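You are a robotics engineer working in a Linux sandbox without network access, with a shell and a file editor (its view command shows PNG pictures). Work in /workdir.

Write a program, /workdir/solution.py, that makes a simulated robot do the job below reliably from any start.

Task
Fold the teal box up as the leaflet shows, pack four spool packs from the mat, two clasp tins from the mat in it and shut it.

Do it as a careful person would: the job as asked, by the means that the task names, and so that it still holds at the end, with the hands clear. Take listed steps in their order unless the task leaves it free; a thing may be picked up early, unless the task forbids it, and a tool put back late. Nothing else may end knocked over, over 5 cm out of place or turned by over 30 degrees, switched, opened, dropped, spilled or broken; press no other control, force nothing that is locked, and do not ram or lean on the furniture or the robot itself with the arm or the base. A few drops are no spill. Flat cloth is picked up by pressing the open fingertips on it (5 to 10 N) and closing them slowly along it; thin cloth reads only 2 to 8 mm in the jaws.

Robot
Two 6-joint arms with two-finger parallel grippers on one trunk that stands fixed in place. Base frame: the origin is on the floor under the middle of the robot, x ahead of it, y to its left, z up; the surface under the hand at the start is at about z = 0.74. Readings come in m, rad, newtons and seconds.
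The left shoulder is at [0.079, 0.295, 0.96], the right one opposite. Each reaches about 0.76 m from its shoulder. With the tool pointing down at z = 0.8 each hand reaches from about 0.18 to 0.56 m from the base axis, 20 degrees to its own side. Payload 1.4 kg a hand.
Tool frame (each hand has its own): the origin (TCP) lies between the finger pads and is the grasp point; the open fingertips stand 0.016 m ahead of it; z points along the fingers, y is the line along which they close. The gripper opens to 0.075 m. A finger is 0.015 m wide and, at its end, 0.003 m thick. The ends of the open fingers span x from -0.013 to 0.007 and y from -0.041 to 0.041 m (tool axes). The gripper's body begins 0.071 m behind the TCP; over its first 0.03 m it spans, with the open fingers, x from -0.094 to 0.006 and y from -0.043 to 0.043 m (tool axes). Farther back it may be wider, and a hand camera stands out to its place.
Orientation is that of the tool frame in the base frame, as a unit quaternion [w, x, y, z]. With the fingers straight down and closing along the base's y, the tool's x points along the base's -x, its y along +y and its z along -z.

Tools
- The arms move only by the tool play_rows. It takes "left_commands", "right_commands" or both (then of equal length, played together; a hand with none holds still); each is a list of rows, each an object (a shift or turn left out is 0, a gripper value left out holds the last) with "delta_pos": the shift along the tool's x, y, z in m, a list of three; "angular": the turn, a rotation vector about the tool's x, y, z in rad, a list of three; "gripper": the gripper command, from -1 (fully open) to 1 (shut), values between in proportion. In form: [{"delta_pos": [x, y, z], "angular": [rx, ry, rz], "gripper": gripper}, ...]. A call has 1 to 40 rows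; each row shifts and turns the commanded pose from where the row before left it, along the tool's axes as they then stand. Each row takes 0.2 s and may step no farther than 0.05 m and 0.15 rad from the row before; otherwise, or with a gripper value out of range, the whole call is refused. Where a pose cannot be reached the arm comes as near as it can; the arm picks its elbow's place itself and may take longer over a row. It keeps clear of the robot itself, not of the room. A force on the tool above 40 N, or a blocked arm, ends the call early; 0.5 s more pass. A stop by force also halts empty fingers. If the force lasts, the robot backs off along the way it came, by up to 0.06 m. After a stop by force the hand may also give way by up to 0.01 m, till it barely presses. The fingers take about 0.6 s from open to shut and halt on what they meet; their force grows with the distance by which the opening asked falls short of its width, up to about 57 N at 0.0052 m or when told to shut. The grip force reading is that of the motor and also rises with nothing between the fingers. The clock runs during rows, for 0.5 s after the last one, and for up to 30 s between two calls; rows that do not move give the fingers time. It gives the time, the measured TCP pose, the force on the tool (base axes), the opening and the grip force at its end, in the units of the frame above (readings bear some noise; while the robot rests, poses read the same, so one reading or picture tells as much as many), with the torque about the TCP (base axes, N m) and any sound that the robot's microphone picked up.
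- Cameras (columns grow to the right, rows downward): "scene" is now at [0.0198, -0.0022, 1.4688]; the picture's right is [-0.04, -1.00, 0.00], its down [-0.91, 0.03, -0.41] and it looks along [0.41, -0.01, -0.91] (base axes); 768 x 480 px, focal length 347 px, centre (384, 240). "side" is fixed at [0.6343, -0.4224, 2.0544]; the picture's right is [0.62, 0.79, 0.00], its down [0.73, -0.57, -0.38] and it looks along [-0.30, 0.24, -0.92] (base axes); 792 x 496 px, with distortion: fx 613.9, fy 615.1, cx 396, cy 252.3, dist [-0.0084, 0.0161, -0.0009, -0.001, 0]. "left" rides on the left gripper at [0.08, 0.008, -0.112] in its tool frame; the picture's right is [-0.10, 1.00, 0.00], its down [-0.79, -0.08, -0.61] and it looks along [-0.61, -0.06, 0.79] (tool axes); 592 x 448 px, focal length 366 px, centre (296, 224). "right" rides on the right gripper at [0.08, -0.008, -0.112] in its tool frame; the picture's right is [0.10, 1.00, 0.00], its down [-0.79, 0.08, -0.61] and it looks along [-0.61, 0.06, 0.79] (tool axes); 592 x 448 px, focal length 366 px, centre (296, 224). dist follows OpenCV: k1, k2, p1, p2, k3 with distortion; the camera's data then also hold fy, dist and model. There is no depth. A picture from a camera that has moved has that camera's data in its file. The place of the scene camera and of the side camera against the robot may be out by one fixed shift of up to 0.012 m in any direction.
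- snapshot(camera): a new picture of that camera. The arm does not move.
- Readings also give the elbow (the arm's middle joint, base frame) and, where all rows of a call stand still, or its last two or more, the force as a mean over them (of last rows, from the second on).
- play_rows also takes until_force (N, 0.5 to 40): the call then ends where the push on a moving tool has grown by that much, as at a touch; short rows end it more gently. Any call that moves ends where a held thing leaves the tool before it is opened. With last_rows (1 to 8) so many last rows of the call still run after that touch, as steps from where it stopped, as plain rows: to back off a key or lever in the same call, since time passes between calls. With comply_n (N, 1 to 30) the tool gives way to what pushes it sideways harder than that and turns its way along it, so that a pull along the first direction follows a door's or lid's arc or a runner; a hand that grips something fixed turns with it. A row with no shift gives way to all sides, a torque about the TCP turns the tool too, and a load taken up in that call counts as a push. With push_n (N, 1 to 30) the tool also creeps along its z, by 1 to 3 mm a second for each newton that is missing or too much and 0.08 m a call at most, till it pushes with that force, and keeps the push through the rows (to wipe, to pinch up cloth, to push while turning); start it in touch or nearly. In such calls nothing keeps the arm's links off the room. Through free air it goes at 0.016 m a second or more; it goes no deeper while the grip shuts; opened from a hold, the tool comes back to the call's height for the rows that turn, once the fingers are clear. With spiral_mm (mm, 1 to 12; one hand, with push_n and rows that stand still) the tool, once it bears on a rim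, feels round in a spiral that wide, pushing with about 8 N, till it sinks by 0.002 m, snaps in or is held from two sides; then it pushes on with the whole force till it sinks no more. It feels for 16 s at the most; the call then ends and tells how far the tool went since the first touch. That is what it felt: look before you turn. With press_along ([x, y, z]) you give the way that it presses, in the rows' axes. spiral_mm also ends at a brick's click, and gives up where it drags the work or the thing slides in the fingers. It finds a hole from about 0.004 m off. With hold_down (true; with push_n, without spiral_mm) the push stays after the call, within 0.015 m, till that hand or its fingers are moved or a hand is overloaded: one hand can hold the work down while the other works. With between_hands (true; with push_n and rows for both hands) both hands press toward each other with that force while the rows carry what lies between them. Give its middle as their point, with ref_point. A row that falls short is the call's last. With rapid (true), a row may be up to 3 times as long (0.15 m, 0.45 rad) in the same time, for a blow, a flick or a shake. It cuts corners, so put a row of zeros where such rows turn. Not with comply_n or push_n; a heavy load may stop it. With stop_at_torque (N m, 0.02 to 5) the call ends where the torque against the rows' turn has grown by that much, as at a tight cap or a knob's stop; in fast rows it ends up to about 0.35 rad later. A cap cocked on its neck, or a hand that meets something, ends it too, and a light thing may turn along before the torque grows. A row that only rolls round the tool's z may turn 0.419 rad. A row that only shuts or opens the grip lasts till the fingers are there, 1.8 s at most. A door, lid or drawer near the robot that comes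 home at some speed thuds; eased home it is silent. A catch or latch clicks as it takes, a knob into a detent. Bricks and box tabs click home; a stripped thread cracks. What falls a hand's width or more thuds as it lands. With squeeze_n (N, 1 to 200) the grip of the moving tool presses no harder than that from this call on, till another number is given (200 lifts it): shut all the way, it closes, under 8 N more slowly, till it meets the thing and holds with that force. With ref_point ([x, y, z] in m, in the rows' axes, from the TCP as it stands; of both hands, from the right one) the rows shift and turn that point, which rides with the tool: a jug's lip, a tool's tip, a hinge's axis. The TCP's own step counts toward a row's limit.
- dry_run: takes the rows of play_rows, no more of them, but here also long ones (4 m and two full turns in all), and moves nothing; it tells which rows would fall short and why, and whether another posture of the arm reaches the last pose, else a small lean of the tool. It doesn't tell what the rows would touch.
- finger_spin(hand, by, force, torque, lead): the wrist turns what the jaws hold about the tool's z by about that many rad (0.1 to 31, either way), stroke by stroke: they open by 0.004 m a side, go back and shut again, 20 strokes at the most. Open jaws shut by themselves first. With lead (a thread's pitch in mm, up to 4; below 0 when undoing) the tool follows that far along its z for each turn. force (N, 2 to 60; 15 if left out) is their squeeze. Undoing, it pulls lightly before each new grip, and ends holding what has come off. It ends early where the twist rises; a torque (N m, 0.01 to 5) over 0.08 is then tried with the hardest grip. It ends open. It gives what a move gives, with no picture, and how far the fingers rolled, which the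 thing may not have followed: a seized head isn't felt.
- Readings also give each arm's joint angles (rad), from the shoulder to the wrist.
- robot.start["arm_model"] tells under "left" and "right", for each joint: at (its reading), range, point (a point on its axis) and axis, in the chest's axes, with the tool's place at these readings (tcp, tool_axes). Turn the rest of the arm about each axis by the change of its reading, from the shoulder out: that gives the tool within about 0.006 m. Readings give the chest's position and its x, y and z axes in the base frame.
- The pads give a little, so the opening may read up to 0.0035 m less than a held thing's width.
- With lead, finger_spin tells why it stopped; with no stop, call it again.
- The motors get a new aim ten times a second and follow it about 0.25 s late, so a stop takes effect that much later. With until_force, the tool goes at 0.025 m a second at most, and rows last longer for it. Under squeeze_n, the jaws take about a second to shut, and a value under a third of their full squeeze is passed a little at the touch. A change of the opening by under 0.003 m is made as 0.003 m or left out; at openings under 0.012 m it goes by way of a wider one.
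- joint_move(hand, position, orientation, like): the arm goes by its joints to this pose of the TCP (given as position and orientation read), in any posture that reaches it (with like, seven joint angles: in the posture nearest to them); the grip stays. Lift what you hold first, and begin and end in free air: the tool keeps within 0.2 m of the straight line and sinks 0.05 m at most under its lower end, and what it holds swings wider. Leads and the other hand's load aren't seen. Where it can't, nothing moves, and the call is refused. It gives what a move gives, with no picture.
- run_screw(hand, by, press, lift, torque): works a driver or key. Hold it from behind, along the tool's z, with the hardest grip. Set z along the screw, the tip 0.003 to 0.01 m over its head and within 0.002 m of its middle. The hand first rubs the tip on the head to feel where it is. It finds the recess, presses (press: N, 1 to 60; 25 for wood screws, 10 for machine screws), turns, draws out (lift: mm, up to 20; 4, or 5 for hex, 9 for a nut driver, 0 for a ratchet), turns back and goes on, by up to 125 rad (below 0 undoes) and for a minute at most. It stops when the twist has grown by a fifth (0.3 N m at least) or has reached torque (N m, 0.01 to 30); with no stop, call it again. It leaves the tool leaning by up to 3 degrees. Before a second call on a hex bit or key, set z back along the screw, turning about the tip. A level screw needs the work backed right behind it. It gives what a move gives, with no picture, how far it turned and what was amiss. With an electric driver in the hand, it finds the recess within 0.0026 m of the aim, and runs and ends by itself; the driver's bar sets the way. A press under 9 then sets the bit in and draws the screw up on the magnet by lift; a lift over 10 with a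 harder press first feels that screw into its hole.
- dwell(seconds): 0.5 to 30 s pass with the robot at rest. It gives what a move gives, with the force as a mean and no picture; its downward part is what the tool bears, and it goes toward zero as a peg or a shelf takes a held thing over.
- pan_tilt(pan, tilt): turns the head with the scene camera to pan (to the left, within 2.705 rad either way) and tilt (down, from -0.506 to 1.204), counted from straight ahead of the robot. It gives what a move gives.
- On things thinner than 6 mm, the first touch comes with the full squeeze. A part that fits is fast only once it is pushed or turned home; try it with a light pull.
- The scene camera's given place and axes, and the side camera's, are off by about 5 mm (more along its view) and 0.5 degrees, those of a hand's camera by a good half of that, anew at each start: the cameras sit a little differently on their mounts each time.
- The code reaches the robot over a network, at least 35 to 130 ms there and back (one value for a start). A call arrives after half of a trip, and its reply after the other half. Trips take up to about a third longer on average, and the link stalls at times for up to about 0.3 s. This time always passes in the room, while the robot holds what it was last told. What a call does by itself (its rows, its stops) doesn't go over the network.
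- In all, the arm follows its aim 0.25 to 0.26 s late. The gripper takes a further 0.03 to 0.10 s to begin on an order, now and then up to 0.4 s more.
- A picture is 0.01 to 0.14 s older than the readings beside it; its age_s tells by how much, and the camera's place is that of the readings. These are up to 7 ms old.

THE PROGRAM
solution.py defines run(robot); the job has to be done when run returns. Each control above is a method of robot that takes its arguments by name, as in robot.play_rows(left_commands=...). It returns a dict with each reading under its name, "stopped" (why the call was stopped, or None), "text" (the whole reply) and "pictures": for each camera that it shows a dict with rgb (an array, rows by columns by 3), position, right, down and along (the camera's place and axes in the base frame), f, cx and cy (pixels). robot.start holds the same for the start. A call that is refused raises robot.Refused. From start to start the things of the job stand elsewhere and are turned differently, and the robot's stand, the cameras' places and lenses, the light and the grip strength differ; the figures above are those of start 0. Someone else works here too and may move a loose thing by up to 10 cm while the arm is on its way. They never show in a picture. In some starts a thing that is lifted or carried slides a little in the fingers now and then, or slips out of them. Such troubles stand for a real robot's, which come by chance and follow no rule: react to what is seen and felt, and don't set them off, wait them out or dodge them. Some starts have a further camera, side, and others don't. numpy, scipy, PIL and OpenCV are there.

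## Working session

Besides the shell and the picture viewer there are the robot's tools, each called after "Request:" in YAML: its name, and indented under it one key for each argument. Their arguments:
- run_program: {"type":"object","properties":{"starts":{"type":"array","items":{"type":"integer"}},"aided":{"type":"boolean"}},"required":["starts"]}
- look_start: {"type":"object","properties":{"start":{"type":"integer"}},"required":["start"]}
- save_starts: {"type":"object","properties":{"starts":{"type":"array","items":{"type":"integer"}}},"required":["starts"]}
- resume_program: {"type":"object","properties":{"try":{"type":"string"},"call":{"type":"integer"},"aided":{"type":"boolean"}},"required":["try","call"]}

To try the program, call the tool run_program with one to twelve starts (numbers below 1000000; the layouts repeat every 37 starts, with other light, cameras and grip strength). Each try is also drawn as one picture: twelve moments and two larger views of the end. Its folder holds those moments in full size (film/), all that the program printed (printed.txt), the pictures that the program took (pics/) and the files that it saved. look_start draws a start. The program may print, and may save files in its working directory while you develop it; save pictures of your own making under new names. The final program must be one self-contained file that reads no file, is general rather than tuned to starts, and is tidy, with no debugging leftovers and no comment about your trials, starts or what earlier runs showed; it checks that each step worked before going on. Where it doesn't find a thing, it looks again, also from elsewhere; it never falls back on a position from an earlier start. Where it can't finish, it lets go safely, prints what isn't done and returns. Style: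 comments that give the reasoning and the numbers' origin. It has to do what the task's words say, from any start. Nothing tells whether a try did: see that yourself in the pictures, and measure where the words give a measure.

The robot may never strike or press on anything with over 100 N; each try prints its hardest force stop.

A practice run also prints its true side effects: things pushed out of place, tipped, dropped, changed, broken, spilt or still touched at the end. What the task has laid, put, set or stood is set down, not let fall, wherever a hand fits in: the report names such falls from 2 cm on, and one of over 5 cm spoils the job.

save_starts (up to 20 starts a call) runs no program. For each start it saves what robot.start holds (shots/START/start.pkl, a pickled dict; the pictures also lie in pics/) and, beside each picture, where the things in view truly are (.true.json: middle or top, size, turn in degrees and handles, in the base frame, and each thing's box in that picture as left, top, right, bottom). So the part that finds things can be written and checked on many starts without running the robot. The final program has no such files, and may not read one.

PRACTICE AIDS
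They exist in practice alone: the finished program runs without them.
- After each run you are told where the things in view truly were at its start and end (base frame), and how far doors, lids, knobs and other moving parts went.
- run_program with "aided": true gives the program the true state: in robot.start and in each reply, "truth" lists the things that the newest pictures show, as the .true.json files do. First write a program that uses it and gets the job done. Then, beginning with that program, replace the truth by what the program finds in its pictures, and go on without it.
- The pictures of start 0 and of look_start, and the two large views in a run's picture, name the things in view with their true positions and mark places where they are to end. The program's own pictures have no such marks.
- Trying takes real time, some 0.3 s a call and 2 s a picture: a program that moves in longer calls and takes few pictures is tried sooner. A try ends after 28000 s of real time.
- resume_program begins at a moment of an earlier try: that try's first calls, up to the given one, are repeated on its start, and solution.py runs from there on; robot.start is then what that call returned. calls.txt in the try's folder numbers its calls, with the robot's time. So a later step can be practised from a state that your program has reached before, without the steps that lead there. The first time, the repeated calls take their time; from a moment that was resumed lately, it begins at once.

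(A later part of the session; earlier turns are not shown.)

```bash
cd /workdir; cat dev/f6.py dev/f7.py dev/f8.py
```

```text
def ang(b,name): return ([t['now'] for t in b.last['truth'] if t['name']=='teal box '+name]+[0])[0]
OPEN=0.078
def leaned(x,lean): return tool(-UP,x)@Ry(D(-lean))
class Crease:
    def __init__(s,o,e,x,L,lean=0):
        s.o,s.e,s.L=np.array(o),np.array(e),L; s.a=np.cross(e,UP); s.R0=leaned(x,lean); s.sy=np.sign(s.R0[:,1]@e)
    def at(s,d,t,g,N=0,dz=0,cmd=None,k=1,H=0):
        """inner tip d inside the hinge, tilt t (deg), true gap g"""
        R=expm(s.a*D(t))@s.R0; half=R[:,1]*s.sy*g/2; F=-UP*N-s.e*H
        return (s.o-s.e*d+UP*(0.003+dz+0.002*max(0,np.sin(D(t))))+half,R,max(0,(g if cmd is None else cmd)-0.003),np.r_[F,np.cross(-half*k,F)])
    def grip(s,t,r,g=0,N=0):
        """tips astride the panel r from the hinge, the panel along the fingers"""
        R=expm(s.a*D(t))@s.R0; w=UP*np.cos(D(t))-s.e*np.sin(D(t))
        return (s.o+UP*0.0015+w*r,R,g,-N*(w+UP)/2)
    def inner(s,A):
        p,R=A.pose(); g=A.gap_now+0.003; q=p-R[:,1]*s.sy*g/2-s.o
        return -q@s.e,q[2],np.degrees(np.arctan2(R[:,1]@UP*s.sy,R[:,1]@s.e*s.sy)),g
def tell(b,C,tag,h):
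    A=b.arm[h]; d,z,t,g=C.inner(A); print(b.n,tag,'d%.0f z%.0f t%.0f g%.0f/%.0f H%.0f N%.0f'%(d*1000,z*1000,t,g*1000,A.gf,A.F@C.e,A.F[2]),b.truth())
def land(b,h,C,d,g,N,first,up=0,k=0.3):
    A=b.arm[h]; t=-np.degrees(0.003/g)
    if first: b.jgo(**{h:C.at(d,t,g,0,0.03+up)})
    b.go(**{h:C.at(d,t,g,0,0.008)},v=0.01,gv=0.012); e=C.inner(A)[0]-d
    b.go(**{h:[C.at(d-e,t,g,0,-0.004),C.at(d-e,t,g,N,-0.004,k=k)]},v=0.008); return C.inner(A)[0],t
def letgo(b,h,C,N):
    A=b.arm[h]; d,_,t,g=C.inner(A); A.gap=A.gap_now; d=max(d,0)
    b.go(**{h:[C.at(d,t*0.8,min(OPEN,g+0.025),N/3,-0.004),C.at(d+0.004,t*0.5,OPEN,0,0.004),C.at(d+0.008,0,OPEN,0,0.01)]},gv=0.012,w=0.14,squeeze_n=200); tell(b,C,'   off',h)
def crack(b,h,C,first=True,N=19,S=14,H=4,top=15):
    go=lambda x,**kw: b.go(**{h:x},**kw); z=-0.004; g0=min(OPEN,C.L+0.030)
    d,t0=land(b,h,C,g0-C.L-0.006,g0,N,first); cmd=d+C.L-0.012
    go([C.at(d,t0,g0,N,z,k=0.3,cmd=cmd,H=H)]*3,gv=0.005,squeeze_n=S); tell(b,C,'shut',h)
    d,_,_,g=C.inner(b.arm[h]); go([C.at(d,t,g,N,z,cmd=cmd,H=H) for t in np.arange(t0+1,top,1.2)],gv=1,squeeze_n=S); tell(b,C,' crack',h); letgo(b,h,C,N)
def valley(b,h,C,th0,top,first=False,N=14,S=12,H=3):
    go=lambda x,**kw: b.go(**{h:x},**kw); z=-0.004; out=C.L*np.cos(D(th0)); g0=C.L+0.016
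    d,t0=land(b,h,C,0.008,g0,6,first,C.L*np.sin(D(th0))); g=out-0.002; cmd=g-0.002
    go([C.at(0,t0,g+0.003,6,z,k=0.6,H=1),C.at(-0.002,t0,g,N,z,cmd=cmd,H=H)]+[C.at(-0.002,t0,g,N,z,cmd=cmd,H=H)]*2,gv=0.0045,squeeze_n=S); tell(b,C,'shut',h)
    d,_,_,g=C.inner(b.arm[h]); W=[C.at(d,t,g,N,z,cmd=cmd,H=H) for t in np.linspace(t0,top,int(top/3)+2)[1:]]
    go(W+[W[-1]]*8,gv=1,squeeze_n=S); tell(b,C,' valley',h); letgo(b,h,C,N)
def erect(b,h,C,th0,top,first=False,hold=3,dbg=0):
    A=b.arm[h]; go=lambda x,**kw: b.go(**{h:x},**kw); out=C.L*np.cos(D(th0)); o=min(0.026,C.L*np.sin(D(th0))-0.001); z0=C.L*np.sin(D(th0))-0.001-o; g0=out+0.020; t=-2
    if first: b.jgo(**{h:C.at(0.008,t,g0,0,0.03+C.L*np.sin(D(th0)))})
    go(C.at(0.008,t,g0,0,z0+0.008),v=0.01,gv=0.012); e=C.inner(A)[0]-0.008; go(C.at(0.008-e,t,g0,3*(z0==0),z0-0.003),v=0.008)
    W=[]
    for g in np.r_[np.arange(g0-0.004,0.004,-0.0035),0.003]:
        th=max(D(th0),np.arctan2(o,g-0.003)); x=min(C.L*np.cos(th)+0.0015,(out+g)/2+0.002) if th>D(th0) else (out+g)/2+0.001
        W.append(C.at(g-x,t,g,4,C.L*np.sin(th)-o-0.007,k=0))
    for k in range(0,len(W),dbg or 99):
        go(W[k:k+(dbg or 99)],gv=1,squeeze_n=200); tell(b,C,' erect',h)
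    r=C.L-o-0.003; W=[C.grip(t,r,0,4) for t in np.linspace(0,top,int(top/5)+2)]
    go(W+[W[-1]]*int(hold/0.2),w=0.11); tell(b,C,' top',h)
    go([C.grip(top*0.4,r+0.002),C.grip(0,r+0.004,0.04),C.grip(0,C.L+0.025,0.04)],w=0.12,gv=0.012,v=0.02); tell(b,C,'   off',h)
def most(A,C,t1):
    while t1>0 and any(A.solve(*x[:2]) is None for x in(C.at(0,t1+2,0.05),C.grip(t1+2,0.03))): t1-=2
    return t1
def rise(b,h,dz=0.07):
    p,R=b.arm[h].goal; b.go(**{h:(p+UP*dz,R)},v=0.025)
def pin(b,h,p,R,N,gap=0):
    go=lambda x,**kw: b.go(**{h:x},**kw)
    b.jgo(**{h:(p+UP*0.08,R,gap)}); go((p+UP*0.008,R,gap),v=0.012); go([(p-UP*0.004,R,gap),(p-UP*0.004,R,gap,-UP*N)],v=0.008); b.say('pin',h)
def unpin(b,h,up=0.08):
    p,R=b.arm[h].goal; b.go(**{h:[(p,R),(p+UP*up,R)]},v=0.02)
def start(robot):
    b=Bot(robot); cal9(b); b.jgo(left=PARK['left'],right=PARK['right']); b.r.pan_tilt(pan=-0.2,tilt=1.152); b.snap('scene'); b.jgo(right=PARK['right']); return b
def carry(b,h,B,T,side=-1,v=0.0,wall=81,xs=-1):
    A=b.arm[h]; off=0.035/np.tan(D(wall))
    def at(F,z,g,o=0): return (F.p((0.0965+o)*side,v,z),tool(-UP,F.v*xs),g)
    b.jgo(**{h:at(B,0.075,0.05,off)}); b.go(**{h:[at(B,0.03,0.05,off),at(B,0.03,0)]},gv=0.012,squeeze_n=25)
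    b.go(**{h:at(T,0.03,0)},v=0.012,w=0.05); b.go(**{h:[at(T,0.03,0.045,off/2),at(T,0.08,0.045,off/2)]},gv=0.012,squeeze_n=200); b.say('carried',h)
    if type(b.r.r).__name__=='Mock': b.r.r.place(T)
class Ear:
    def __init__(s,B,su,sv,flip,P,Q):
        s.P,s.Q=B.u*su,-B.v*sv; s.o=B.p(0.0965*su,0.083*sv,0.003); s.flip=flip; s.pin=s.o-P*s.P+Q*s.Q
    def at(s,psi,g,N=0,dz=0,cmd=None,H=0):
        e=s.P*np.cos(D(psi))-s.Q*np.sin(D(psi)); a=np.cross(e,UP); t=7; R=expm(a*D(t))@tool(-UP,a*s.flip)@Ry(D(-22)); half=(e*np.cos(D(t))+UP*np.sin(D(t)))*g/2; F=-UP*N-e*H
        return (s.pin+UP*dz+half,R,max(0,(g if cmd is None else cmd)-0.003),np.r_[F,np.cross(-half,F)])
    def tip(s,A):
        p,R=A.pose(); y=R[:,1]*np.sign(R[:,1]@(s.P*0.3-s.Q*0.9)); return p-y*(A.gap_now+0.003)/2
def earpath(P,Q,a0,w=0.021):
    a1=90+np.degrees(np.arctan2(Q,P))-3; out=[]; pin=np.array([-P,Q]); far=lambda a,r:np.array([-r*np.sin(D(a))+0.0015*np.cos(D(a)),-r*np.cos(D(a))-0.0015*np.sin(D(a))])-pin
    r0=max(r for r in np.arange(0.02,0.0405,0.001) if np.hypot(*far(a0,r))<0.074)
    for a in np.linspace(a0,a1,int((a1-a0)/13)+2):
        c=far(a,r0-0.005*min(1,(a-a0)/60)); g=np.sqrt(max(1e-6,c@c-w*w)); psi=np.degrees(np.arctan2(-c[1],c[0])-np.arctan2(w,g))
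        if a>psi or (out and psi<out[-1][0]): psi=min(max(a,out[-1][0]),a1-18); g=(P*np.cos(D(a))+Q*np.sin(D(a))+0.0015-w*abs(np.sin(D(a-psi)))*(a<psi))/np.cos(D(a-psi))
        out.append((psi,g+0.005))
    return [(out[0][0]-16,OPEN)]+out
def ear(b,h,B,su,sv,P,Q,a0=-12,N=17,H=3):
    A=b.arm[h]; go=lambda x,**kw: b.go(**{h:x},**kw); z=-0.004; path=earpath(P,Q,a0); p0,p1=path[0][0],path[-1][0]
    def margin(E):
        Q=[A.solve(*E.at(p,g,0,dz)[:2]) for p,g in path for dz in(0,0.075)]
        return -9 if any(q is None for q in Q) else min(min(q[2]+0.92,(q-QLO).min(),(QHI-q).min()) for q in Q)
    E=max((Ear(B,su,sv,f,P,Q) for f in(1,-1)),key=margin); print('ear',su,sv,E.flip,'%.2f'%margin(E))
    say=lambda t: print(b.n,t,'P%.0f Q%.0f z%.0f'%(-(E.tip(A)-E.o)@E.P*1000,(E.tip(A)-E.o)@E.Q*1000,(E.tip(A)-E.o)[2]*1000),'g%.0f/%.0f'%(A.gap_now*1000,A.gf),A.F.round(),b.truth())
    b.jgo(**{h:E.at(p0,OPEN,0,0.075)}); go(E.at(p0,OPEN,0,0.008),v=0.012); e=E.tip(A)-E.pin; e[2]=0; E.pin=E.pin-e
    go([E.at(p0,OPEN,0,z),E.at(p0,OPEN,N,z)],v=0.008); E.pin=E.pin+e*0.5
    go([E.at(p,g,N,z,H=H) for p,g in path[1:6]],w=0.11,gv=0.008); say('half')
    go([E.at(p,g,N,z,H=H) for p,g in path[6:]]+[E.at(*path[-1],N,z,cmd=0.003,H=H)]*20,w=0.11,gv=0.008,squeeze_n=12); say('held')
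    A.gap=A.gap_now; go([E.at(p1,0.05,N/2,z),E.at(p1,0.07,0,0.005),E.at(p1,0.07,0,0.08)],gv=0.012,v=0.02,squeeze_n=200); say('off')
def bend(b,h,C,th0,top,hold=5,r=0.026,N=6):
    go=lambda x,**kw: b.go(**{h:x},**kw); t0=0
    b.jgo(**{h:C.grip(t0/2,C.L+0.025,0.04)}); go([C.grip(t0/2,r,0.04),C.grip(t0/2,r,0)],gv=0.012)
    W=[C.grip(t,r,0,N) for t in np.linspace(0,top,int(top/5)+2)]; go(W+[W[-1]]*int(hold/0.2),w=0.11); tell(b,C,' top',h)
    go([C.grip(top*0.5,r,0,N/2),C.grip(0,r+0.002),C.grip(0,r+0.004,0.04),C.grip(0,C.L+0.025,0.04)],w=0.12,gv=0.012,v=0.02); tell(b,C,'   off',h)
def begin(robot,run,n):
    np.set_printoptions(precision=4,suppress=True,linewidth=200)
    mock=type(robot).__name__=='Mock'
    if mock or not run: return start(robot),mock
    b=Bot(robot); cal9(b); b.load(run,n); return b,mock
def two(C,I,O,Fi=(0,0),Fo=(0,0),cmd=None,t=None):
    """inner and outer fingertip, and the force that each is to give, as (outward, up) from the hinge"""
    I,O=np.array(I),np.array(O); d=O-I; g=np.hypot(*d); R=expm(C.a*(np.arctan2(d[1],d[0]) if t is None else D(t)))@C.R0; V=lambda x:C.e*x[0]+UP*x[1]
    return (C.o+V((I+O)/2),R,max(0,(g if cmd is None else cmd)-0.003),np.r_[V(Fi)+V(Fo),np.cross(V(d/2),V(Fo)-V(Fi))])
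def cs(a): return np.array([np.cos(D(a)),np.sin(D(a))])
HZ=np.array([0,0.0015])
def tips(C,A):
    p,R=A.pose(); y=R[:,1]*C.sy*(A.gap_now+0.003)/2; return [np.array([(x-C.o)@C.e,(x-C.o)[2]]) for x in(p-y,p+y)]
def tell2(b,C,tag,h):
    A=b.arm[h]; I,O=tips(C,A); print(b.n,tag,'I%.0f,%.0f O%.0f,%.0f /%.0f H%.0f N%.0f'%(*I*1000,*O*1000,A.gf,A.F@C.e,A.F[2]),'gap%.0f'%(1000*apart(hull('left',b.L.qcmd),hull('right',b.R.qcmd))),b.truth())
def hoist(b,h,C,iw,top=55,M=0.22):
    go=lambda x,**kw: b.go(**{h:x},**kw)
    def at(th,t,r,g,k=0):
        c=HZ+0.0598*cs(th); m=c+r*cs(90+t); return two(C,m-cs(t)*g/2,m+cs(t)*g/2,*[k*M/0.12*cs(th+90)]*2)
    t0=iw-90; b.jgo(**{h:at(0,t0,0.085,0.045)}); go([at(0,t0,0.02,0.045),at(0,t0,0.02,0.003),at(0,t0,0.02,0.003)],gv=0.01,squeeze_n=30); tell2(b,C,'grip',h)
    W=[at(th,t0+th*0.4,0.02,0.003,1) for th in np.linspace(0,top,10)]; go(W+[W[-1]]*8); tell2(b,C,'hoist',h)
    t1=t0+top*0.4; go([at(top*0.4,t1,0.02,0.003),at(top*0.4,t1,0.02,0.045),at(top*0.4,t1,0.075,0.045)],gv=0.012,squeeze_n=200); tell2(b,C,'  off',h)
def tuck(b,h,C,th0,M=0.22,T=-50,rest=75,FW=89,Lf=0.0598):
    A=b.arm[h]; go=lambda x,**kw: b.go(**{h:x},**kw)
    def under(th,r,k=1,dF=0):
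        O=HZ+r*cs(th)+0.0015*cs(th-90); return two(C,O-OPEN*cs(T),O,Fo=k*M/r*cs(th+90)+dF)
    c=HZ+Lf*cs(th0); O=np.array([c[0]+0.012,max(0.006,c[1]-0.02)]); far=lambda O:two(C,O-OPEN*cs(T),O)
    b.jgo(**{h:far(O+[0.03,0.09])}); go([far(O+[0.02,0.03]),far(O),far(O-[0.03,0])]); tell2(b,C,'under',h)
    go([under(th,0.044) for th in np.linspace(max(40,th0+10),FW,7)]); tell2(b,C,'raise',h); dF=np.zeros(2)
    for Bs in((100,),(90,),(80,),(68,),(55,),(40,),(25,),(12,),(2,)):
        W=[]
        for al in Bs:
            be=FW-al; top=HZ+(Lf-0.003*(al<30))*cs(FW)+0.0015*(al<30)*cs(FW+90); I=top-0.030*cs(be)+0.0015*cs(90+be); t=np.interp(be,(-20,0,30,60,90),(T,-42,-27,-14,-3))
            n=cs(FW-90); O=I+cs(t)*((HZ-I)@n+0.0015)/(cs(t)@n)
            Fi=M*np.clip((180-al-rest)/60,0,1)/0.030*cs(be-90); Fo=max(0,(M-(I[0]*Fi[1]-I[1]*Fi[0]))/O[1]); W.append(two(C,I,O,Fi,-Fo*n+dF))
        go(W,gv=0.007); tell2(b,C,'tuck%d (%.0f,%.0f %.0f,%.0f) dF%s'%(al,*I*1000,*O*1000,dF.round(1)),h)
        I1,O1=tips(C,A); dF=dF+[0.0,0.2]*((I+O)-(I1+O1))/2*1000; dF=dF.clip(-5,5)
    go([W[-1][:2]+(0,np.r_[-C.e*4-UP*4])]*5); tell2(b,C,'squeeze',h); p,R=W[-1][:2]; b.snap(h)
    go([(p,R,0.035),(p+UP*0.07,R,0.035)],gv=0.01); tell2(b,C,'  off',h); b.snap(h)
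def flatten(b,h,C,th0,top,tmax,first=True,N=17,hold=4,dbg=0):
    A=b.arm[h]; go=lambda x,**kw: b.go(**{h:x},**kw); z=-0.004; out=C.L*np.cos(D(th0)); d=min(C.L+0.002,OPEN-0.006-out); g0=min(OPEN,d+out+0.012)
    if first: b.jgo(**{h:C.at(d,0,g0,0,0.025+C.L)})
    go(C.at(d,0,g0,0,0.008),v=0.01,gv=0.012); e=C.inner(A)[0]-d; go([C.at(d-e,2,g0,0,z),C.at(d-e,2,g0,N,z)],v=0.008); d=C.inner(A)[0]; tell(b,C,'down',h)
    W=[]; I=np.array([-d,0.004]); r0=d*np.sin(D(tmax)); dz=np.array([0,z])
    for th in np.r_[np.linspace(th0,90+tmax,int((90+tmax-th0)/7)+2),np.linspace(90+tmax,top,8)[1:]]:
        if th<=90+tmax:
            t=np.interp(th,(th0,max(100,th0+25)),(2,tmax)); O=I+cs(t)*((HZ+C.L*cs(th)-I)@cs(t)+0.0015); k=(th-th0)/(90+tmax-th0); Fo=5*k*cs(th+90)*[0.4,1]
        else:
            k=(th-90-tmax)/(top-90-tmax); O=HZ+(r0-0.003*k)*cs(th)+0.0015*cs(th-90); Fo=np.array([-2*(1-k),-2.5-9*min(1,2*k)])
        W.append(two(C,I+dz,O+dz,(0,-N-Fo[1]),Fo))
    for k in range(0,len(W),dbg or 99):
        go(W[k:k+(dbg or 99)],gv=0.008,squeeze_n=25); tell(b,C,' sweep',h)
    go([W[-1]]*int(hold/0.2)); tell(b,C,' top%.0f'%top,h); letgo(b,h,C,N); rise(b,h,C.L+0.01)
def brace(b,h,C,N=16,d=0.055):
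    go=lambda x,**kw: b.go(**{h:x},**kw); A=b.arm[h]
    b.jgo(**{h:C.at(d-0.004,0,OPEN,0,0.085)}); go(C.at(d-0.004,0,OPEN,0,0.008),v=0.012); go([C.at(d-0.004,3,OPEN,0,-0.004),C.at(d-0.004,3,OPEN,N,-0.004)],v=0.008)
    d,_,t,_=C.inner(A); go(C.at(d,3,d+0.003,N,-0.004)); tell(b,C,'brace',h)
def earpose(B,su,sv,th,ph,flip,lean,g=0,dz=0,M=0):
    w=B.u*su*np.cos(D(th))+UP*np.sin(D(th)); n=-B.u*su*np.sin(D(th))+UP*np.cos(D(th)); d=B.v*sv*np.cos(D(ph))+n*np.sin(D(ph)); t=-B.v*sv*np.sin(D(ph))+n*np.cos(D(ph))
    r=0.05 if flip>0 else 0.043; R=tool(-w,d*flip)@Ry(D(-lean))
    return (B.p(0.0965*su,0.083*sv,0.0015)+w*(0.029+dz)+d*r,R,g,np.r_[t*0,np.cross(d,t)*M])
def slack(A,P):
    Q=[A.solve(*p[:2]) for p in P]
    return -9 if any(q is None for q in Q) else min(min(q[2]+0.92,(q-QLO).min(),(QHI-q).min()) for q in Q)
def stand(b,B,spots,P):
    """where the left hand can pin the blank, clear of the right arm at the poses P"""
    H=[hull('right',b.R.solve(*p[:2])) for p in P]; best=None
    for u,v in spots:
        p=B.p(u,v,0.003); rad=p-BASE['left']; a=np.arctan2(rad[1],rad[0])
        for tilt in(10,20,30,40):
            for da in(-40,0,40):
                R=Rz(a+D(da))@leaned([-1,0,0],tilt); qs=[b.L.solve(p+UP*z,R) for z in(-0.03,0.08)]
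                if any(q is None for q in qs): continue
                s=min(0.05,min(apart(hull('left',qs[0]),x) for x in H))+min(0.3,qs[1][2]+0.92)*0.05-tilt*2e-4-abs(da)*2e-5
                if best is None or s>best[0]: best=(s,p,R,(u,v,tilt,da))
    print('stand',best[0],best[3]); return best[1],best[2]
def twist(b,B,su,sv,th0,ph0,top=152,hold=5):
    h='right'; A=b.R; go=lambda x,**kw: b.go(right=x,**kw); th=87
    def path(f,l,p0): return [earpose(B,su,sv,th0,p0,f,l,0.04,0.045),earpose(B,su,sv,th0,p0,f,l,0.04)]+[earpose(B,su,sv,th,p,f,l) for p in np.linspace(p0,top,6)]+[earpose(B,su,sv,th,90,f,l,0.03,0.045)]
    f,l,p0=max(((f,l,p0) for f in(1,-1) for l in(0,10,20) for p0 in(ph0,ph0+12)),key=lambda k:min(0.15,slack(A,path(*k)))+k[1]*1e-4*k[0]-k[2]*1e-5); P=path(f,l,p0); print('ear',su,sv,f,l,p0,slack(A,P))
    p,R=stand(b,B,[(u,v) for u in(-0.06,0,0.06) for v in((0.12,0.17) if sv<0 else (0.175,))],P)
    if np.linalg.norm(b.L.goal[0][:2]-p[:2])>0.01:
        if b.L.wr.any(): unpin(b,'left')
        b.jgo(left=PARK['left'])
        b.jgo(right=P[0]); pin(b,'left',p,R,11)
    else: b.jgo(right=P[0])
    go([P[1],P[1][:2]+(0,),P[1][:2]+(0,)],gv=0.012,squeeze_n=200); b.say('grip',h)
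    W=[earpose(B,su,sv,th,p,f,l,M=0.25) for p in np.linspace(p0,top,int((top-p0)/6)+2)[1:]]
    k=len(W)//3; go(W[:k],w=0.12); b.say('third',h); go(W[k:]+[W[-1]]*int(hold/0.2),w=0.12); b.say('top',h)
    go([earpose(B,su,sv,th,p,f,l) for p in np.linspace(top,90,8)]+[earpose(B,su,sv,th,90,f,l,0.025),earpose(B,su,sv,th,90,f,l,0.025,0.045)],w=0.14,gv=0.012); b.say('off',h)
def tuck(b,h,C,th0,M=0.22,T=-50,rest=70,Lf=0.0598):
    A=b.arm[h]; go=lambda x,**kw: b.go(**{h:x},**kw)
    def under(th,r,k=1,dF=0):
        O=HZ+r*cs(th)+0.0015*cs(th-90); return two(C,O-OPEN*cs(T),O,Fo=k*M/r*cs(th+90)+dF)
    c=HZ+Lf*cs(th0); O=np.array([c[0]+0.012,max(0.006,c[1]-0.02)]); far=lambda O:two(C,O-OPEN*cs(T),O)
    b.jgo(**{h:far(O+[0.03,0.09])}); go([far(O+[0.02,0.03]),far(O),far(O-[0.03,0])]); tell2(b,C,'under',h)
    go([under(th,0.044) for th in np.linspace(max(40,th0+10),80,7)]); tell2(b,C,'raise',h); dF=np.zeros(2)
    for al,FW in((105,80),(92,81),(80,82),(68,83),(55,85),(40,87),(25,89),(12,90),(2,90)):
        be=FW-al; top=HZ+(Lf-0.003*(al<30))*cs(FW)+0.0015*(al<30)*cs(FW+90); I=top-0.032*cs(be)+0.0015*cs(90+be); t=np.interp(be,(-20,0,30,60,90),(T,-42,-27,-14,-3))
        n=cs(FW-90); O=I+cs(t)*((HZ-I)@n+0.0015)/(cs(t)@n)
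        Fi=M*np.clip((180-al-rest)/50,0,1)/0.030*cs(be-90); Fo=max(0,(0.8*M-(I[0]*Fi[1]-I[1]*Fi[0]))/O[1])
        W=two(C,I,O,Fi,-Fo*n+dF); go(W,gv=0.007); tell2(b,C,'tuck%d (%.0f,%.0f %.0f,%.0f) dF%s'%(al,*I*1000,*O*1000,dF.round(1)),h)
        I1,O1=tips(C,A); dF=(dF+[0.15,0.15]*((I+O)-(I1+O1))/2*1000).clip(-5,5)
    go([W[:2]+(0,np.r_[-C.e*3-UP*4])]*5,squeeze_n=200); tell2(b,C,'squeeze',h); p,R=W[:2]; b.snap(h)
    go([(p,R,0,-UP*f-C.e*3) for f in(8,12,16,20,20)]); tell2(b,C,'press',h)
    go([(p,R,0),(p,R,0.035),(p+UP*0.07,R,0.035)],gv=0.01); tell2(b,C,'  off',h); b.snap(h)
def hoist(b,h,C,iw,top=55,M=0.2):
    go=lambda x,**kw: b.go(**{h:x},**kw)
    def at(th,t,r,g,k=0):
        c=HZ+0.0531*cs(th); m=c+r*cs(90+t); return two(C,m-cs(t)*g/2,m+cs(t)*g/2,*[k*M/0.12*cs(th+90)]*2)
    t0=iw-90; r=0.027; b.jgo(**{h:at(0,t0,0.09,0.045)}); go([at(0,t0,r,0.045),at(0,t0,r,0.003),at(0,t0,r,0.003)],gv=0.01,squeeze_n=30); tell2(b,C,'grip',h)
    W=[at(th,t0+th*0.5,r,0.003,1) for th in np.linspace(0,top,10)]; go(W+[W[-1]]*8); tell2(b,C,'hoist',h)
    t1=t0+top*0.5; go([at(top*0.45,t1,r,0.003),at(top*0.45,t1,r,0.045),at(top*0.45,t1,0.08,0.045)],gv=0.012,squeeze_n=200); tell2(b,C,'  off',h)
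def tuck(b,h,C,th0,free,M=0.18,T=-50,Lf=0.0598):
    A=b.arm[h]; go=lambda x,**kw: b.go(**{h:x},**kw)
    def under(th,r):
        O=HZ+r*cs(th)+0.0015*cs(th-90); return two(C,O-OPEN*cs(T),O,Fo=(-M/r*np.sin(D(th)),0))
    c=HZ+Lf*cs(th0); O=np.array([c[0]+0.012,max(0.006,c[1]-0.02)]); far=lambda O:two(C,O-OPEN*cs(T),O)
    b.jgo(**{h:far(O+[0.03,0.09])}); go([far(O+[0.02,0.03]),far(O),far(O-[0.03,0])]); tell2(b,C,'under',h)
    go([under(th,0.042) for th in np.linspace(max(40,th0+10),86,7)]); tell2(b,C,'raise',h); dz=0
    for be,FW,f in((-25,87,0),(-12,87,1),(0,88,3),(18,89,4),(36,90,4),(55,90,5),(72,90,6)):
        top=HZ+Lf*cs(FW)+np.clip((be-50)/38,0,1)*np.array([-0.005,-0.003]); I=top-np.interp(be,(0,56),(0.034,0.042))*cs(be)+0.0015*cs(90+be); t=np.interp(be,(-25,0,30,60,90),(T,-42,-30,-16,-3))
        n=cs(FW-90); O=I+cs(t)*((HZ-I)@n+0.0015)/(cs(t)@n); Fi=f*cs(be-90); Fo=max(0,(M-(I[0]*Fi[1]-I[1]*Fi[0]))/max(0.03,O[1]))
        W=two(C,I,O,Fi,-Fo*n*np.interp(be,(0,55),(1,0.7))+[0,dz]); go(W,gv=0.007); tell2(b,C,'tuck%d (%.0f,%.0f %.0f,%.0f) dz%.1f'%(be,*I*1000,*O*1000,dz),h)
        dz=np.clip(dz+150*(O-tips(C,A)[1])[1],-6,2)
    p,R=A.pose(); go([(p,R,W[2],-UP*3)]*2); tell2(b,C,'ease',h); free()
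    W=two(C,(-0.010,0.019),(0.001,0.019),cmd=0.003); go([W[:3]+(-UP*3,)]*5,squeeze_n=200); tell2(b,C,'squeeze',h)
    p,R=A.pose(); go([(p,R,0,-UP*3)]*3); tell2(b,C,'ease',h)
def seat(b,B,u=0.05):
    l,Rl=b.L.goal; Rl=Rl@Ry(D(-9)); b.go(left=[(l,b.L.goal[1],0.018,-UP*2),(l,Rl,0.018,-UP*2)],gv=0.02,squeeze_n=200); b.say('open','left'); b.go(left=[(l,Rl,0,-UP*2)]*8,squeeze_n=6); b.say('light','left'); B=true_frame(b)
    p=B.p(u,0.0865-0.005,0.06); best=None; HL=hull('left',b.L.qcmd)
    for a in (-120,-105,-90,-75,-60,60,75,90,105,120):
     for l_ in(0,14,25,35):
      for t in(0,8,16):
        R=expm(B.v*D(t))@Rz(B.a+D(a))@leaned([-1,0,0],l_); q=[b.R.solve(p+UP*z,R) for z in(-0.06,0,0.03)]
        if any(x is None for x in q) or not -0.35<R[:,2]@B.v<0.1: continue
        s=min(apart(HL,hull('right',x)) for x in q)
        if best is None or s>best[0]: best=(s,a,l_,t,R)
    print(best[:4]); R=best[4]; p=p+R[:,0]*0.003
    b.jgo(right=(p+UP*0.05-B.v*0.12,R,0)); b.go(right=[(p+UP*0.03,R,0),(p+UP*0.006,R,0)],v=0.012); e=b.R.pose()[0]-p; e[2]=0; p=p-e
    b.go(right=[(p-UP*0.002,R,0),(p-UP*0.002,R,0,-UP*6)],v=0.008); b.say('touch','right')
    for f in(12,17,21,25,29,33):
        b.go(right=[(p-UP*0.004,R,0,-UP*f)]*4); b.say('press%d'%f,'right')
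    b.go(right=[(p,R,0),(p+UP*0.03,R,0),(p+UP*0.05-B.v*0.12,R,0)]); b.say('pressed','right')
    b.go(left=[(l,Rl,0.075),(l+UP*0.08,Rl,0.075)],gv=0.01,squeeze_n=200); b.say('off','left')
```

Request:
resume_program:
  try: "075_start9"
  call: 284
  aided: true

```text
start 9: the program ran to its end; ended at 810 s after 16 calls; force stops 0; side effects: none; picture: runs/077_start9/film.png
truly, at the start (base frame, m): teal box middle [0.397, -0.143, 0.741], turned -173.0 degrees; spool pack middle [0.456, 0.171, 0.759], turned -85.0 degrees; teal box inside top [0.397, -0.145, 0.743], turned -173.0 degrees; spool pack middle [0.368, 0.173, 0.759], turned -96.0 degrees; spool pack middle [0.371, 0.267, 0.759], turned -87.0 degrees; spool pack middle [0.459, 0.265, 0.759], turned -93.0 degrees; clasp tin middle [0.544, 0.169, 0.756], turned -91.0 degrees; clasp tin middle [0.547, 0.263, 0.756], turned -91.0 degrees; teal box right front ear middle [0.262, -0.046, 0.741], turned to -0.0 degrees (shut 90.0, open 0.0); teal box wall top middle [0.38, -0.001, 0.741], turned to -0.0 degrees (shut 90.0, open 0.0); teal box front wall middle [0.384, -0.03, 0.741], turned to -0.0 degrees (shut 90.0, open 0.0); teal box inner wall middle [0.377, 0.028, 0.741], turned to -0.0 degrees (shut 90.0, open 0.0); teal box right side middle [0.275, -0.157, 0.741], turned to 0.0 degrees (shut 90.0, open 0.0); mat middle [0.457, 0.218, 0.742], turned -91.0 degrees; teal box right back ear middle [0.288, -0.269, 0.741], turned to 0.0 degrees (shut 90.0, open 0.0); teal box left front ear middle [0.506, -0.017, 0.741], turned to -0.0 degrees (shut 90.0, open 0.0)
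truly, at the end (base frame, m): teal box middle [0.386, -0.152, 0.741], turned -176.0 degrees; spool pack middle [0.456, 0.171, 0.759], turned -85.0 degrees; teal box inside top [0.386, -0.154, 0.743], turned -176.0 degrees; spool pack middle [0.368, 0.173, 0.759], turned -96.0 degrees; spool pack middle [0.371, 0.267, 0.759], turned -87.0 degrees; spool pack middle [0.459, 0.265, 0.759], turned -93.0 degrees; clasp tin middle [0.544, 0.169, 0.756], turned -91.0 degrees; clasp tin middle [0.547, 0.263, 0.756], turned -91.0 degrees; teal box right lid wing middle [0.312, -0.383, 0.762], turned to 92.0 degrees (shut 90.0, open 0.0); teal box lid flap middle [0.411, -0.476, 0.742], turned to 0.3 degrees (shut 90.0, open 0.0); teal box lid middle [0.403, -0.373, 0.741], turned to -0.0 degrees (shut 90.0, open 0.0); teal box right back ear middle [0.321, -0.241, 0.772], turned to 88.6 degrees (shut 90.0, open 0.0); teal box left lid wing middle [0.496, -0.369, 0.762], turned to 87.3 degrees (shut 90.0, open 0.0); teal box back wall middle [0.395, -0.265, 0.741], turned to -0.0 degrees (shut 90.0, open 0.0); mat middle [0.457, 0.218, 0.742], turned -91.0 degrees; teal box left back ear middle [0.46, -0.231, 0.769], turned to 88.3 degrees (shut 90.0, open 0.0)
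truly, parts that move: teal box right front ear turns from 90 (shut) to 0 (open) degrees: -0 at the start, -0 to 90 on the way, 87.7 at the end; teal box wall top turns from 90 (shut) to 0 (open) degrees: -0 at the start, -0 to 60.6 on the way, 33.5 at the end; teal box front wall turns from 90 (shut) to 0 (open) degrees: -0 at the start, -0 to 90.5 on the way, 52.2 at the end; teal box inner wall turns from 90 (shut) to 0 (open) degrees: -0 at the start, -0 to 123 on the way, 75 at the end; teal box right side turns from 90 (shut) to 0 (open) degrees: 0 at the start, 0 to 89.6 on the way, 81.3 at the end; teal box right back ear turns from 90 (shut) to 0 (open) degrees: 0 at the start, 0 to 88.9 on the way, 88.6 at the end; teal box left front ear turns from 90 (shut) to 0 (open) degrees: -0 at the start, -0 to 90 on the way, 88 at the end; teal box right lid wing turns from 90 (shut) to 0 (open) degrees: 92 at the start, 92 to 92 on the way, 92 at the end
285 open e [-7  4 -9] g17.8/1 F [ 3 -7 -2] [385 -141 5] fw=90 iw=123 lfe=90 rbe=89 rfe=90 rlw=92 rs=89 wt=45
286 light e [-7  4 -9] g13.6/4 F [ 4 -5  0] [385 -143 5] fw=90 iw=123 lfe=90 rbe=89 rfe=90 rlw=92 rs=89 wt=50
(np.float64(0.03488407696756324), -75, 0, 0)
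289 touch e [-3 -2  1] g0.0/41 F [-7 -4 10] [384 -145 5] fw=90 iw=120 lfe=90 ls=89 rbe=89 rfe=90 rs=89 wt=58
290 press12 e [-3 -2  3] g0.0/41 F [-3 -3 18] [385 -145 5] fw=90 iw=120 lfe=90 ls=89 rbe=89 rfe=90 rs=89 wt=59
291 press17 e [-3 -2  4] g0.0/41 F [-6 -4 23] [385 -145 5] fw=90 iw=120 lfe=90 ls=89 rbe=89 rfe=90 rs=89 wt=60
292 press21 e [-5 -3  0] g0.0/40 F [-4 -3 25] [385 -145 5] fw=90 iw=120 lfe=90 ls=89 rbe=89 rfe=90 rs=89 wt=60
293 press25 e [-7 -4 -2] g0.0/41 F [-5 -2 28] [385 -145 5] fw=90 iw=119 lfe=90 ls=89 rbe=89 rfe=90 rs=89 wt=60
294 press29 e [-7 -4 -2] g0.0/41 F [ 0  0 31] [385 -145 5] fw=90 iw=119 lfe=90 ls=89 rbe=89 rfe=90 rs=89 wt=60
295 press33 e [-7 -4 -2] g0.0/41 F [ 0  0 31] [385 -145 5] fw=90 iw=119 lfe=90 ls=89 rbe=89 rfe=90 rs=89 wt=61
296 pressed e [ 0 -7 -8] g0.0/41 F [11  3 -1] [385 -145 5] fw=90 iw=119 lbe=88 lfe=90 ls=89 rfe=90 rs=89 wt=60
297 off e [-2 -2 -6] g75.0/0 F [ 0  0 -3] [386 -152 4] fw=52 iw=75 lbe=88 lfe=88 ls=88 rfe=88 rs=81 wt=34
300 [386 -152 4] lbe=88 llw=87 rbe=89 rlw=92
```

```bash
cd /workdir; cat runs/071_start9/printed.txt | head -40; tail -20 runs/071_start9/solution.py; cat runs/070_start9/printed.txt | sed -n 18,40p
```

```text
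243 shut d-7 z5 t-2 g56/10 H0 N19 [400 -221 9] lfe=88 ls=88 rbe=89 rfe=89 rs=81
244  valley d-6 z5 t40 g54/2 H4 N24 [401 -221 9] iw=32 lfe=90 ls=89 rbe=89 rfe=89 rs=81 wt=12
245    off d4 z15 t0 g78/0 H-5 N2 [403 -222 10] iw=12 lfe=88 ls=88 rbe=89 rfe=89 rs=81
248 shut d-4 z5 t-2 g58/11 H2 N21 [403 -219 10] iw=12 lfe=88 ls=88 rbe=89 rfe=89 rs=81
249  valley d-4 z5 t40 g54/0 H3 N23 [404 -221 10] iw=45 lfe=91 ls=90 rbe=89 rfe=89 rs=81 wt=11
250    off d5 z14 t0 g78/0 H-6 N2 [406 -222 10] iw=20 lfe=88 ls=88 rbe=89 rfe=89 rs=81
253  erect d-5 z35 t-0 g6/13 H6 N3 [406 -225 9] iw=78 lfe=88 ls=88 rbe=89 rfe=89 rs=81 wt=11
254  top d29 z25 t42 g6/12 H1 N6 [406 -237 9] iw=122 lfe=88 ls=88 rbe=89 rfe=89 rs=81 wt=9
255    off d22 z84 t-0 g44/0 H-2 N-4 [409 -238 10] iw=68 lfe=88 ls=88 rbe=89 rfe=89 rs=81
260 carried e [-2  1  0] g45.1/0 F [ 1 -2 -5] [389 -148 5] iw=68 lbe=88 rbe=89 rfe=89 rs=81
264 brace d47 z5 t4 g51/0 H4 N23 [390 -147 5] lbe=88 ls=88 rbe=89 rfe=89 rlw=92 rs=89
266 grip I65,27 O70,25 /33 H8 N3 gap153 [390 -147 5] iw=72 lfe=88 rbe=89 rfe=89 rs=89
267 hoist I26,78 O31,79 /32 H16 N-1 gap26 [390 -147 5] fw=57 iw=41 lfe=88 rbe=89 rfe=89 rs=89
268   off I17,95 O61,102 /0 H-0 N-4 gap61 [390 -147 5] fw=27 iw=69 lfe=88 rbe=89 rfe=89 rs=89
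270 under I-24,68 O26,8 /0 H6 N4 gap132 [390 -147 5] fw=30 iw=68 lfe=88 rbe=89 rfe=89 rs=89
271 raise I-43,93 O9,34 /0 H10 N2 gap82 [390 -147 5] fw=80 iw=68 lfe=89 rbe=89 rfe=89 rs=89
272 tuck-20 (-33,70 4,26) dF[0. 0.] I-37,85 O-2,40 /2 H8 N7 gap86 [393 -150 3] fw=90 iw=68 lfe=91 rbe=89 rfe=91 rs=89
273 tuck-8 (-37,62 3,22) dF[ 0.5 -2.2] I-42,64 O-2,24 /1 H8 N6 gap111 [393 -151 3] fw=88 iw=89 lfe=89 rbe=89 rfe=89 rs=88 wt=4
274 tuck3 (-39,54 2,19) dF[ 0.9 -2.6] I-33,42 O10,8 /2 H3 N7 gap149 [393 -151 3] fw=87 iw=126 lfe=89 rbe=89 rfe=89 rs=88 wt=9
275 tuck12 (-39,49 2,18) dF[ 0.2 -0.8] I-31,34 O12,5 /2 H3 N7 gap142 [393 -151 3] fw=90 iw=136 lfe=90 rbe=89 rfe=90 rs=89 wt=9
276 tuck25 (-37,42 2,17) dF[-0.7  1.2] I-31,31 O9,8 /2 H3 N7 gap126 [393 -150 3] fw=90 iw=138 lfe=90 rbe=89 rfe=90 rs=89 wt=9
277 tuck40 (-34,34 2,17) dF[-1.4  2.8] I-35,28 O-2,12 /2 H11 N3 gap83 [393 -150 3] fw=89 iw=135 lfe=90 rbe=89 rfe=90 rs=89 wt=8
278 tuck55 (-27,28 2,18) dF[-1.1  3. ] I-31,24 O-1,14 /6 H15 N0 gap55 [393 -150 3] fw=90 iw=138 lfe=90 rbe=89 rfe=90 rs=89 wt=11
279 tuck72 (-19,23 2,19) dF[-0.8  3. ] I-22,19 O-1,15 /11 H19 N-2 gap32 [394 -151 3] fw=90 iw=130 lfe=90 rbe=89 rfe=90 rs=90 wt=34
280 tuck88 (-9,21 1,20) dF[-0.5  3. ] I-16,17 O-2,16 /24 H17 N-4 gap16 [394 -151 3] fw=90 iw=124 lfe=90 rbe=89 rfe=90 rs=90 wt=52
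281 squeeze I-14,17 O-2,17 /52 H7 N2 gap26 [394 -150 3] fw=90 iw=122 lfe=90 rbe=89 rfe=90 rs=90 wt=57
283   off I-26,90 O12,88 /0 H-0 N-4 gap57 [394 -150 3] fw=52 iw=80 lfe=88 rbe=89 rfe=88 rs=88 wt=30
        W=two(C,I,O,Fi,-Fo*n+dF); go(W,gv=0.007); tell2(b,C,'tuck%d (%.0f,%.0f %.0f,%.0f) dF%s'%(be,*I*1000,*O*1000,dF.round(1)),h)
        I1,O1=tips(C,A); dF=(dF+[0.1,0.15]*((I+O)-(I1+O1))/2*1000).clip([-2,-7],[3,3])
    go([W[:2]+(0,np.r_[-C.e*3-UP*4])]*5,squeeze_n=200); tell2(b,C,'squeeze',h); p,R=W[:2]; b.snap(h)
    go([(p,R,0),(p,R,0.035),(p+UP*0.07,R,0.035)],gv=0.01); tell2(b,C,'  off',h); b.snap(h)
def run(robot):
    b,mock=begin(robot,'070',237); h='right'; A=b.R
    if mock: b.r.r.place(Frame(0.400,-0.223,D(9)))
    else: unpin(b,'left')
    b.jgo(left=PARK['left'])
    def inner(): B=true_frame(b); return Crease(B.p(0,0.1386,0),B.v,-B.u,0.0587,12)
    tot=lambda: ang(b,'inner wall')+ang(b,'wall top')
    for k in range(3):
        valley(b,h,inner(),tot(),40,first=k==0,N=16,S=13)
        if tot()>18 or mock: break
    erect(b,h,inner(),tot() or 20,42); rise(b,h,0.03)
    carry(b,'right',true_frame(b),Frame(0.39,-0.15,D(5)),wall=81); B=true_frame(b)
    brace(b,'right',Crease(B.p(-0.0965,-0.035,0),-B.u,-B.v,0.053,24))
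    def front(): B=true_frame(b); return Crease(B.p(0,0.0865,0),B.v,-B.u,0.0598,20)
    hoist(b,'left',front(),tot() or 70)
    tuck(b,'left',front(),ang(b,'front wall') or 22)
248 shut d-6 z5 t-2 g51/7 H5 N16 [405 -220 10] iw=15 lfe=88 ls=88 rbe=89 rfe=89 rs=81
249  valley d-5 z6 t39 g49/4 H5 N21 [406 -220 10] iw=50 lfe=90 ls=89 rbe=89 rfe=89 rs=81 wt=7
250    off d7 z16 t0 g78/0 H-4 N2 [410 -222 11] iw=23 lfe=88 ls=88 rbe=89 rfe=89 rs=81
253  erect d-4 z32 t-1 g5/32 H5 N4 [409 -220 11] iw=79 lfe=88 ls=88 rbe=89 rfe=89 rs=81 wt=10
254  top d23 z25 t35 g5/32 H-0 N6 [409 -230 11] iw=116 lfe=88 ls=88 rbe=89 rfe=89 rs=81 wt=9
255    off d22 z79 t-0 g43/0 H-0 N-4 [412 -234 12] iw=65 lfe=88 ls=88 rbe=89 rfe=89 rs=81
260 carried e [-2  2  1] g45.1/0 F [ 0  0 -4] [389 -146 5] iw=64 lbe=88 rbe=89 rfe=89 rs=81
264 brace d48 z5 t4 g53/0 H5 N22 [390 -145 5] lbe=88 ls=88 rbe=89 rfe=89 rlw=92 rs=88
266 grip I64,23 O69,21 /31 H6 N3 gap158 [390 -145 5] iw=68 lfe=88 rbe=89 rfe=89 rs=89
267 hoist I26,75 O32,75 /31 H13 N-3 gap51 [390 -145 5] fw=60 iw=32 lfe=88 rbe=89 rfe=89 rs=89
268   off I29,95 O74,96 /0 H0 N-5 gap96 [390 -145 5] fw=30 iw=61 lfe=88 rbe=89 rfe=89 rs=89
270 under I-20,73 O29,13 /0 H6 N4 gap134 [390 -145 5] fw=32 iw=61 lfe=88 rbe=89 rfe=89 rs=89
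271 raise I-47,106 O2,46 /2 H9 N0 gap82 [390 -145 5] fw=90 iw=61 lfe=90 rbe=89 rfe=90 rs=89
272 tuck105 (-18,75 9,43) dF[0. 0.] I-26,88 O-0,54 /0 H1 N4 gap108 [392 -148 3] fw=90 iw=61 lfe=90 rbe=89 rfe=90 rs=88
273 tuck92 (-22,68 7,38) dF[ 1.3 -1.8] I-30,86 O-4,54 /0 H13 N13 gap129 [392 -148 3] fw=91 iw=61 lfe=96 rbe=89 rfe=96 rs=88
274 tuck80 (-24,61 6,35) dF[ 2.8 -4.4] I-21,54 O11,28 /3 H1 N6 gap158 [392 -148 3] fw=78 iw=114 lfe=89 rbe=89 rfe=89 rs=90 wt=9
275 tuck68 (-24,54 5,34) dF[ 2.3 -3.4] I-25,53 O5,32 /2 H5 N9 gap139 [392 -148 3] fw=78 iw=114 lfe=89 rbe=89 rfe=89 rs=90 wt=9
276 tuck55 (-23,46 4,32) dF[ 2.4 -3.2] I-25,52 O3,37 /14 H8 N13 gap113 [392 -148 3] fw=80 iw=121 lfe=89 rbe=89 rfe=89 rs=90 wt=3
277 tuck40 (-20,39 3,31) dF[ 2.6 -3.9] I-23,50 O2,41 /26 H10 N13 gap84 [392 -148 3] fw=83 iw=128 lfe=90 rbe=89 rfe=90 rs=90 wt=-2
   ! 278 stopped in row 3 (left hand): the held thing left the tool; the commanded pose is now the measured one
278 tuck25 (-16,30 2,26) dF[ 3. -5.] I-20,44 O-2,40 /7 H1 N1 gap65 [392 -148 3] fw=90 iw=140 lfe=90 rbe=89 rfe=90 rs=90 wt=10
279 tuck12 (-10,27 1,26) dF[ 3.6 -5. ] I-17,42 O-2,39 /32 H10 N11 gap39 [392 -148 3] fw=91 iw=136 lfe=90 rbe=89 rfe=90 rs=90 wt=22
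280 tuck2 (-4,26 1,26) dF[ 4.4 -5. ] I-16,41 O-2,39 /53 H10 N10 gap30 [392 -148 3] fw=91 iw=133 lfe=90 rbe=89 rfe=90 rs=90 wt=32
```

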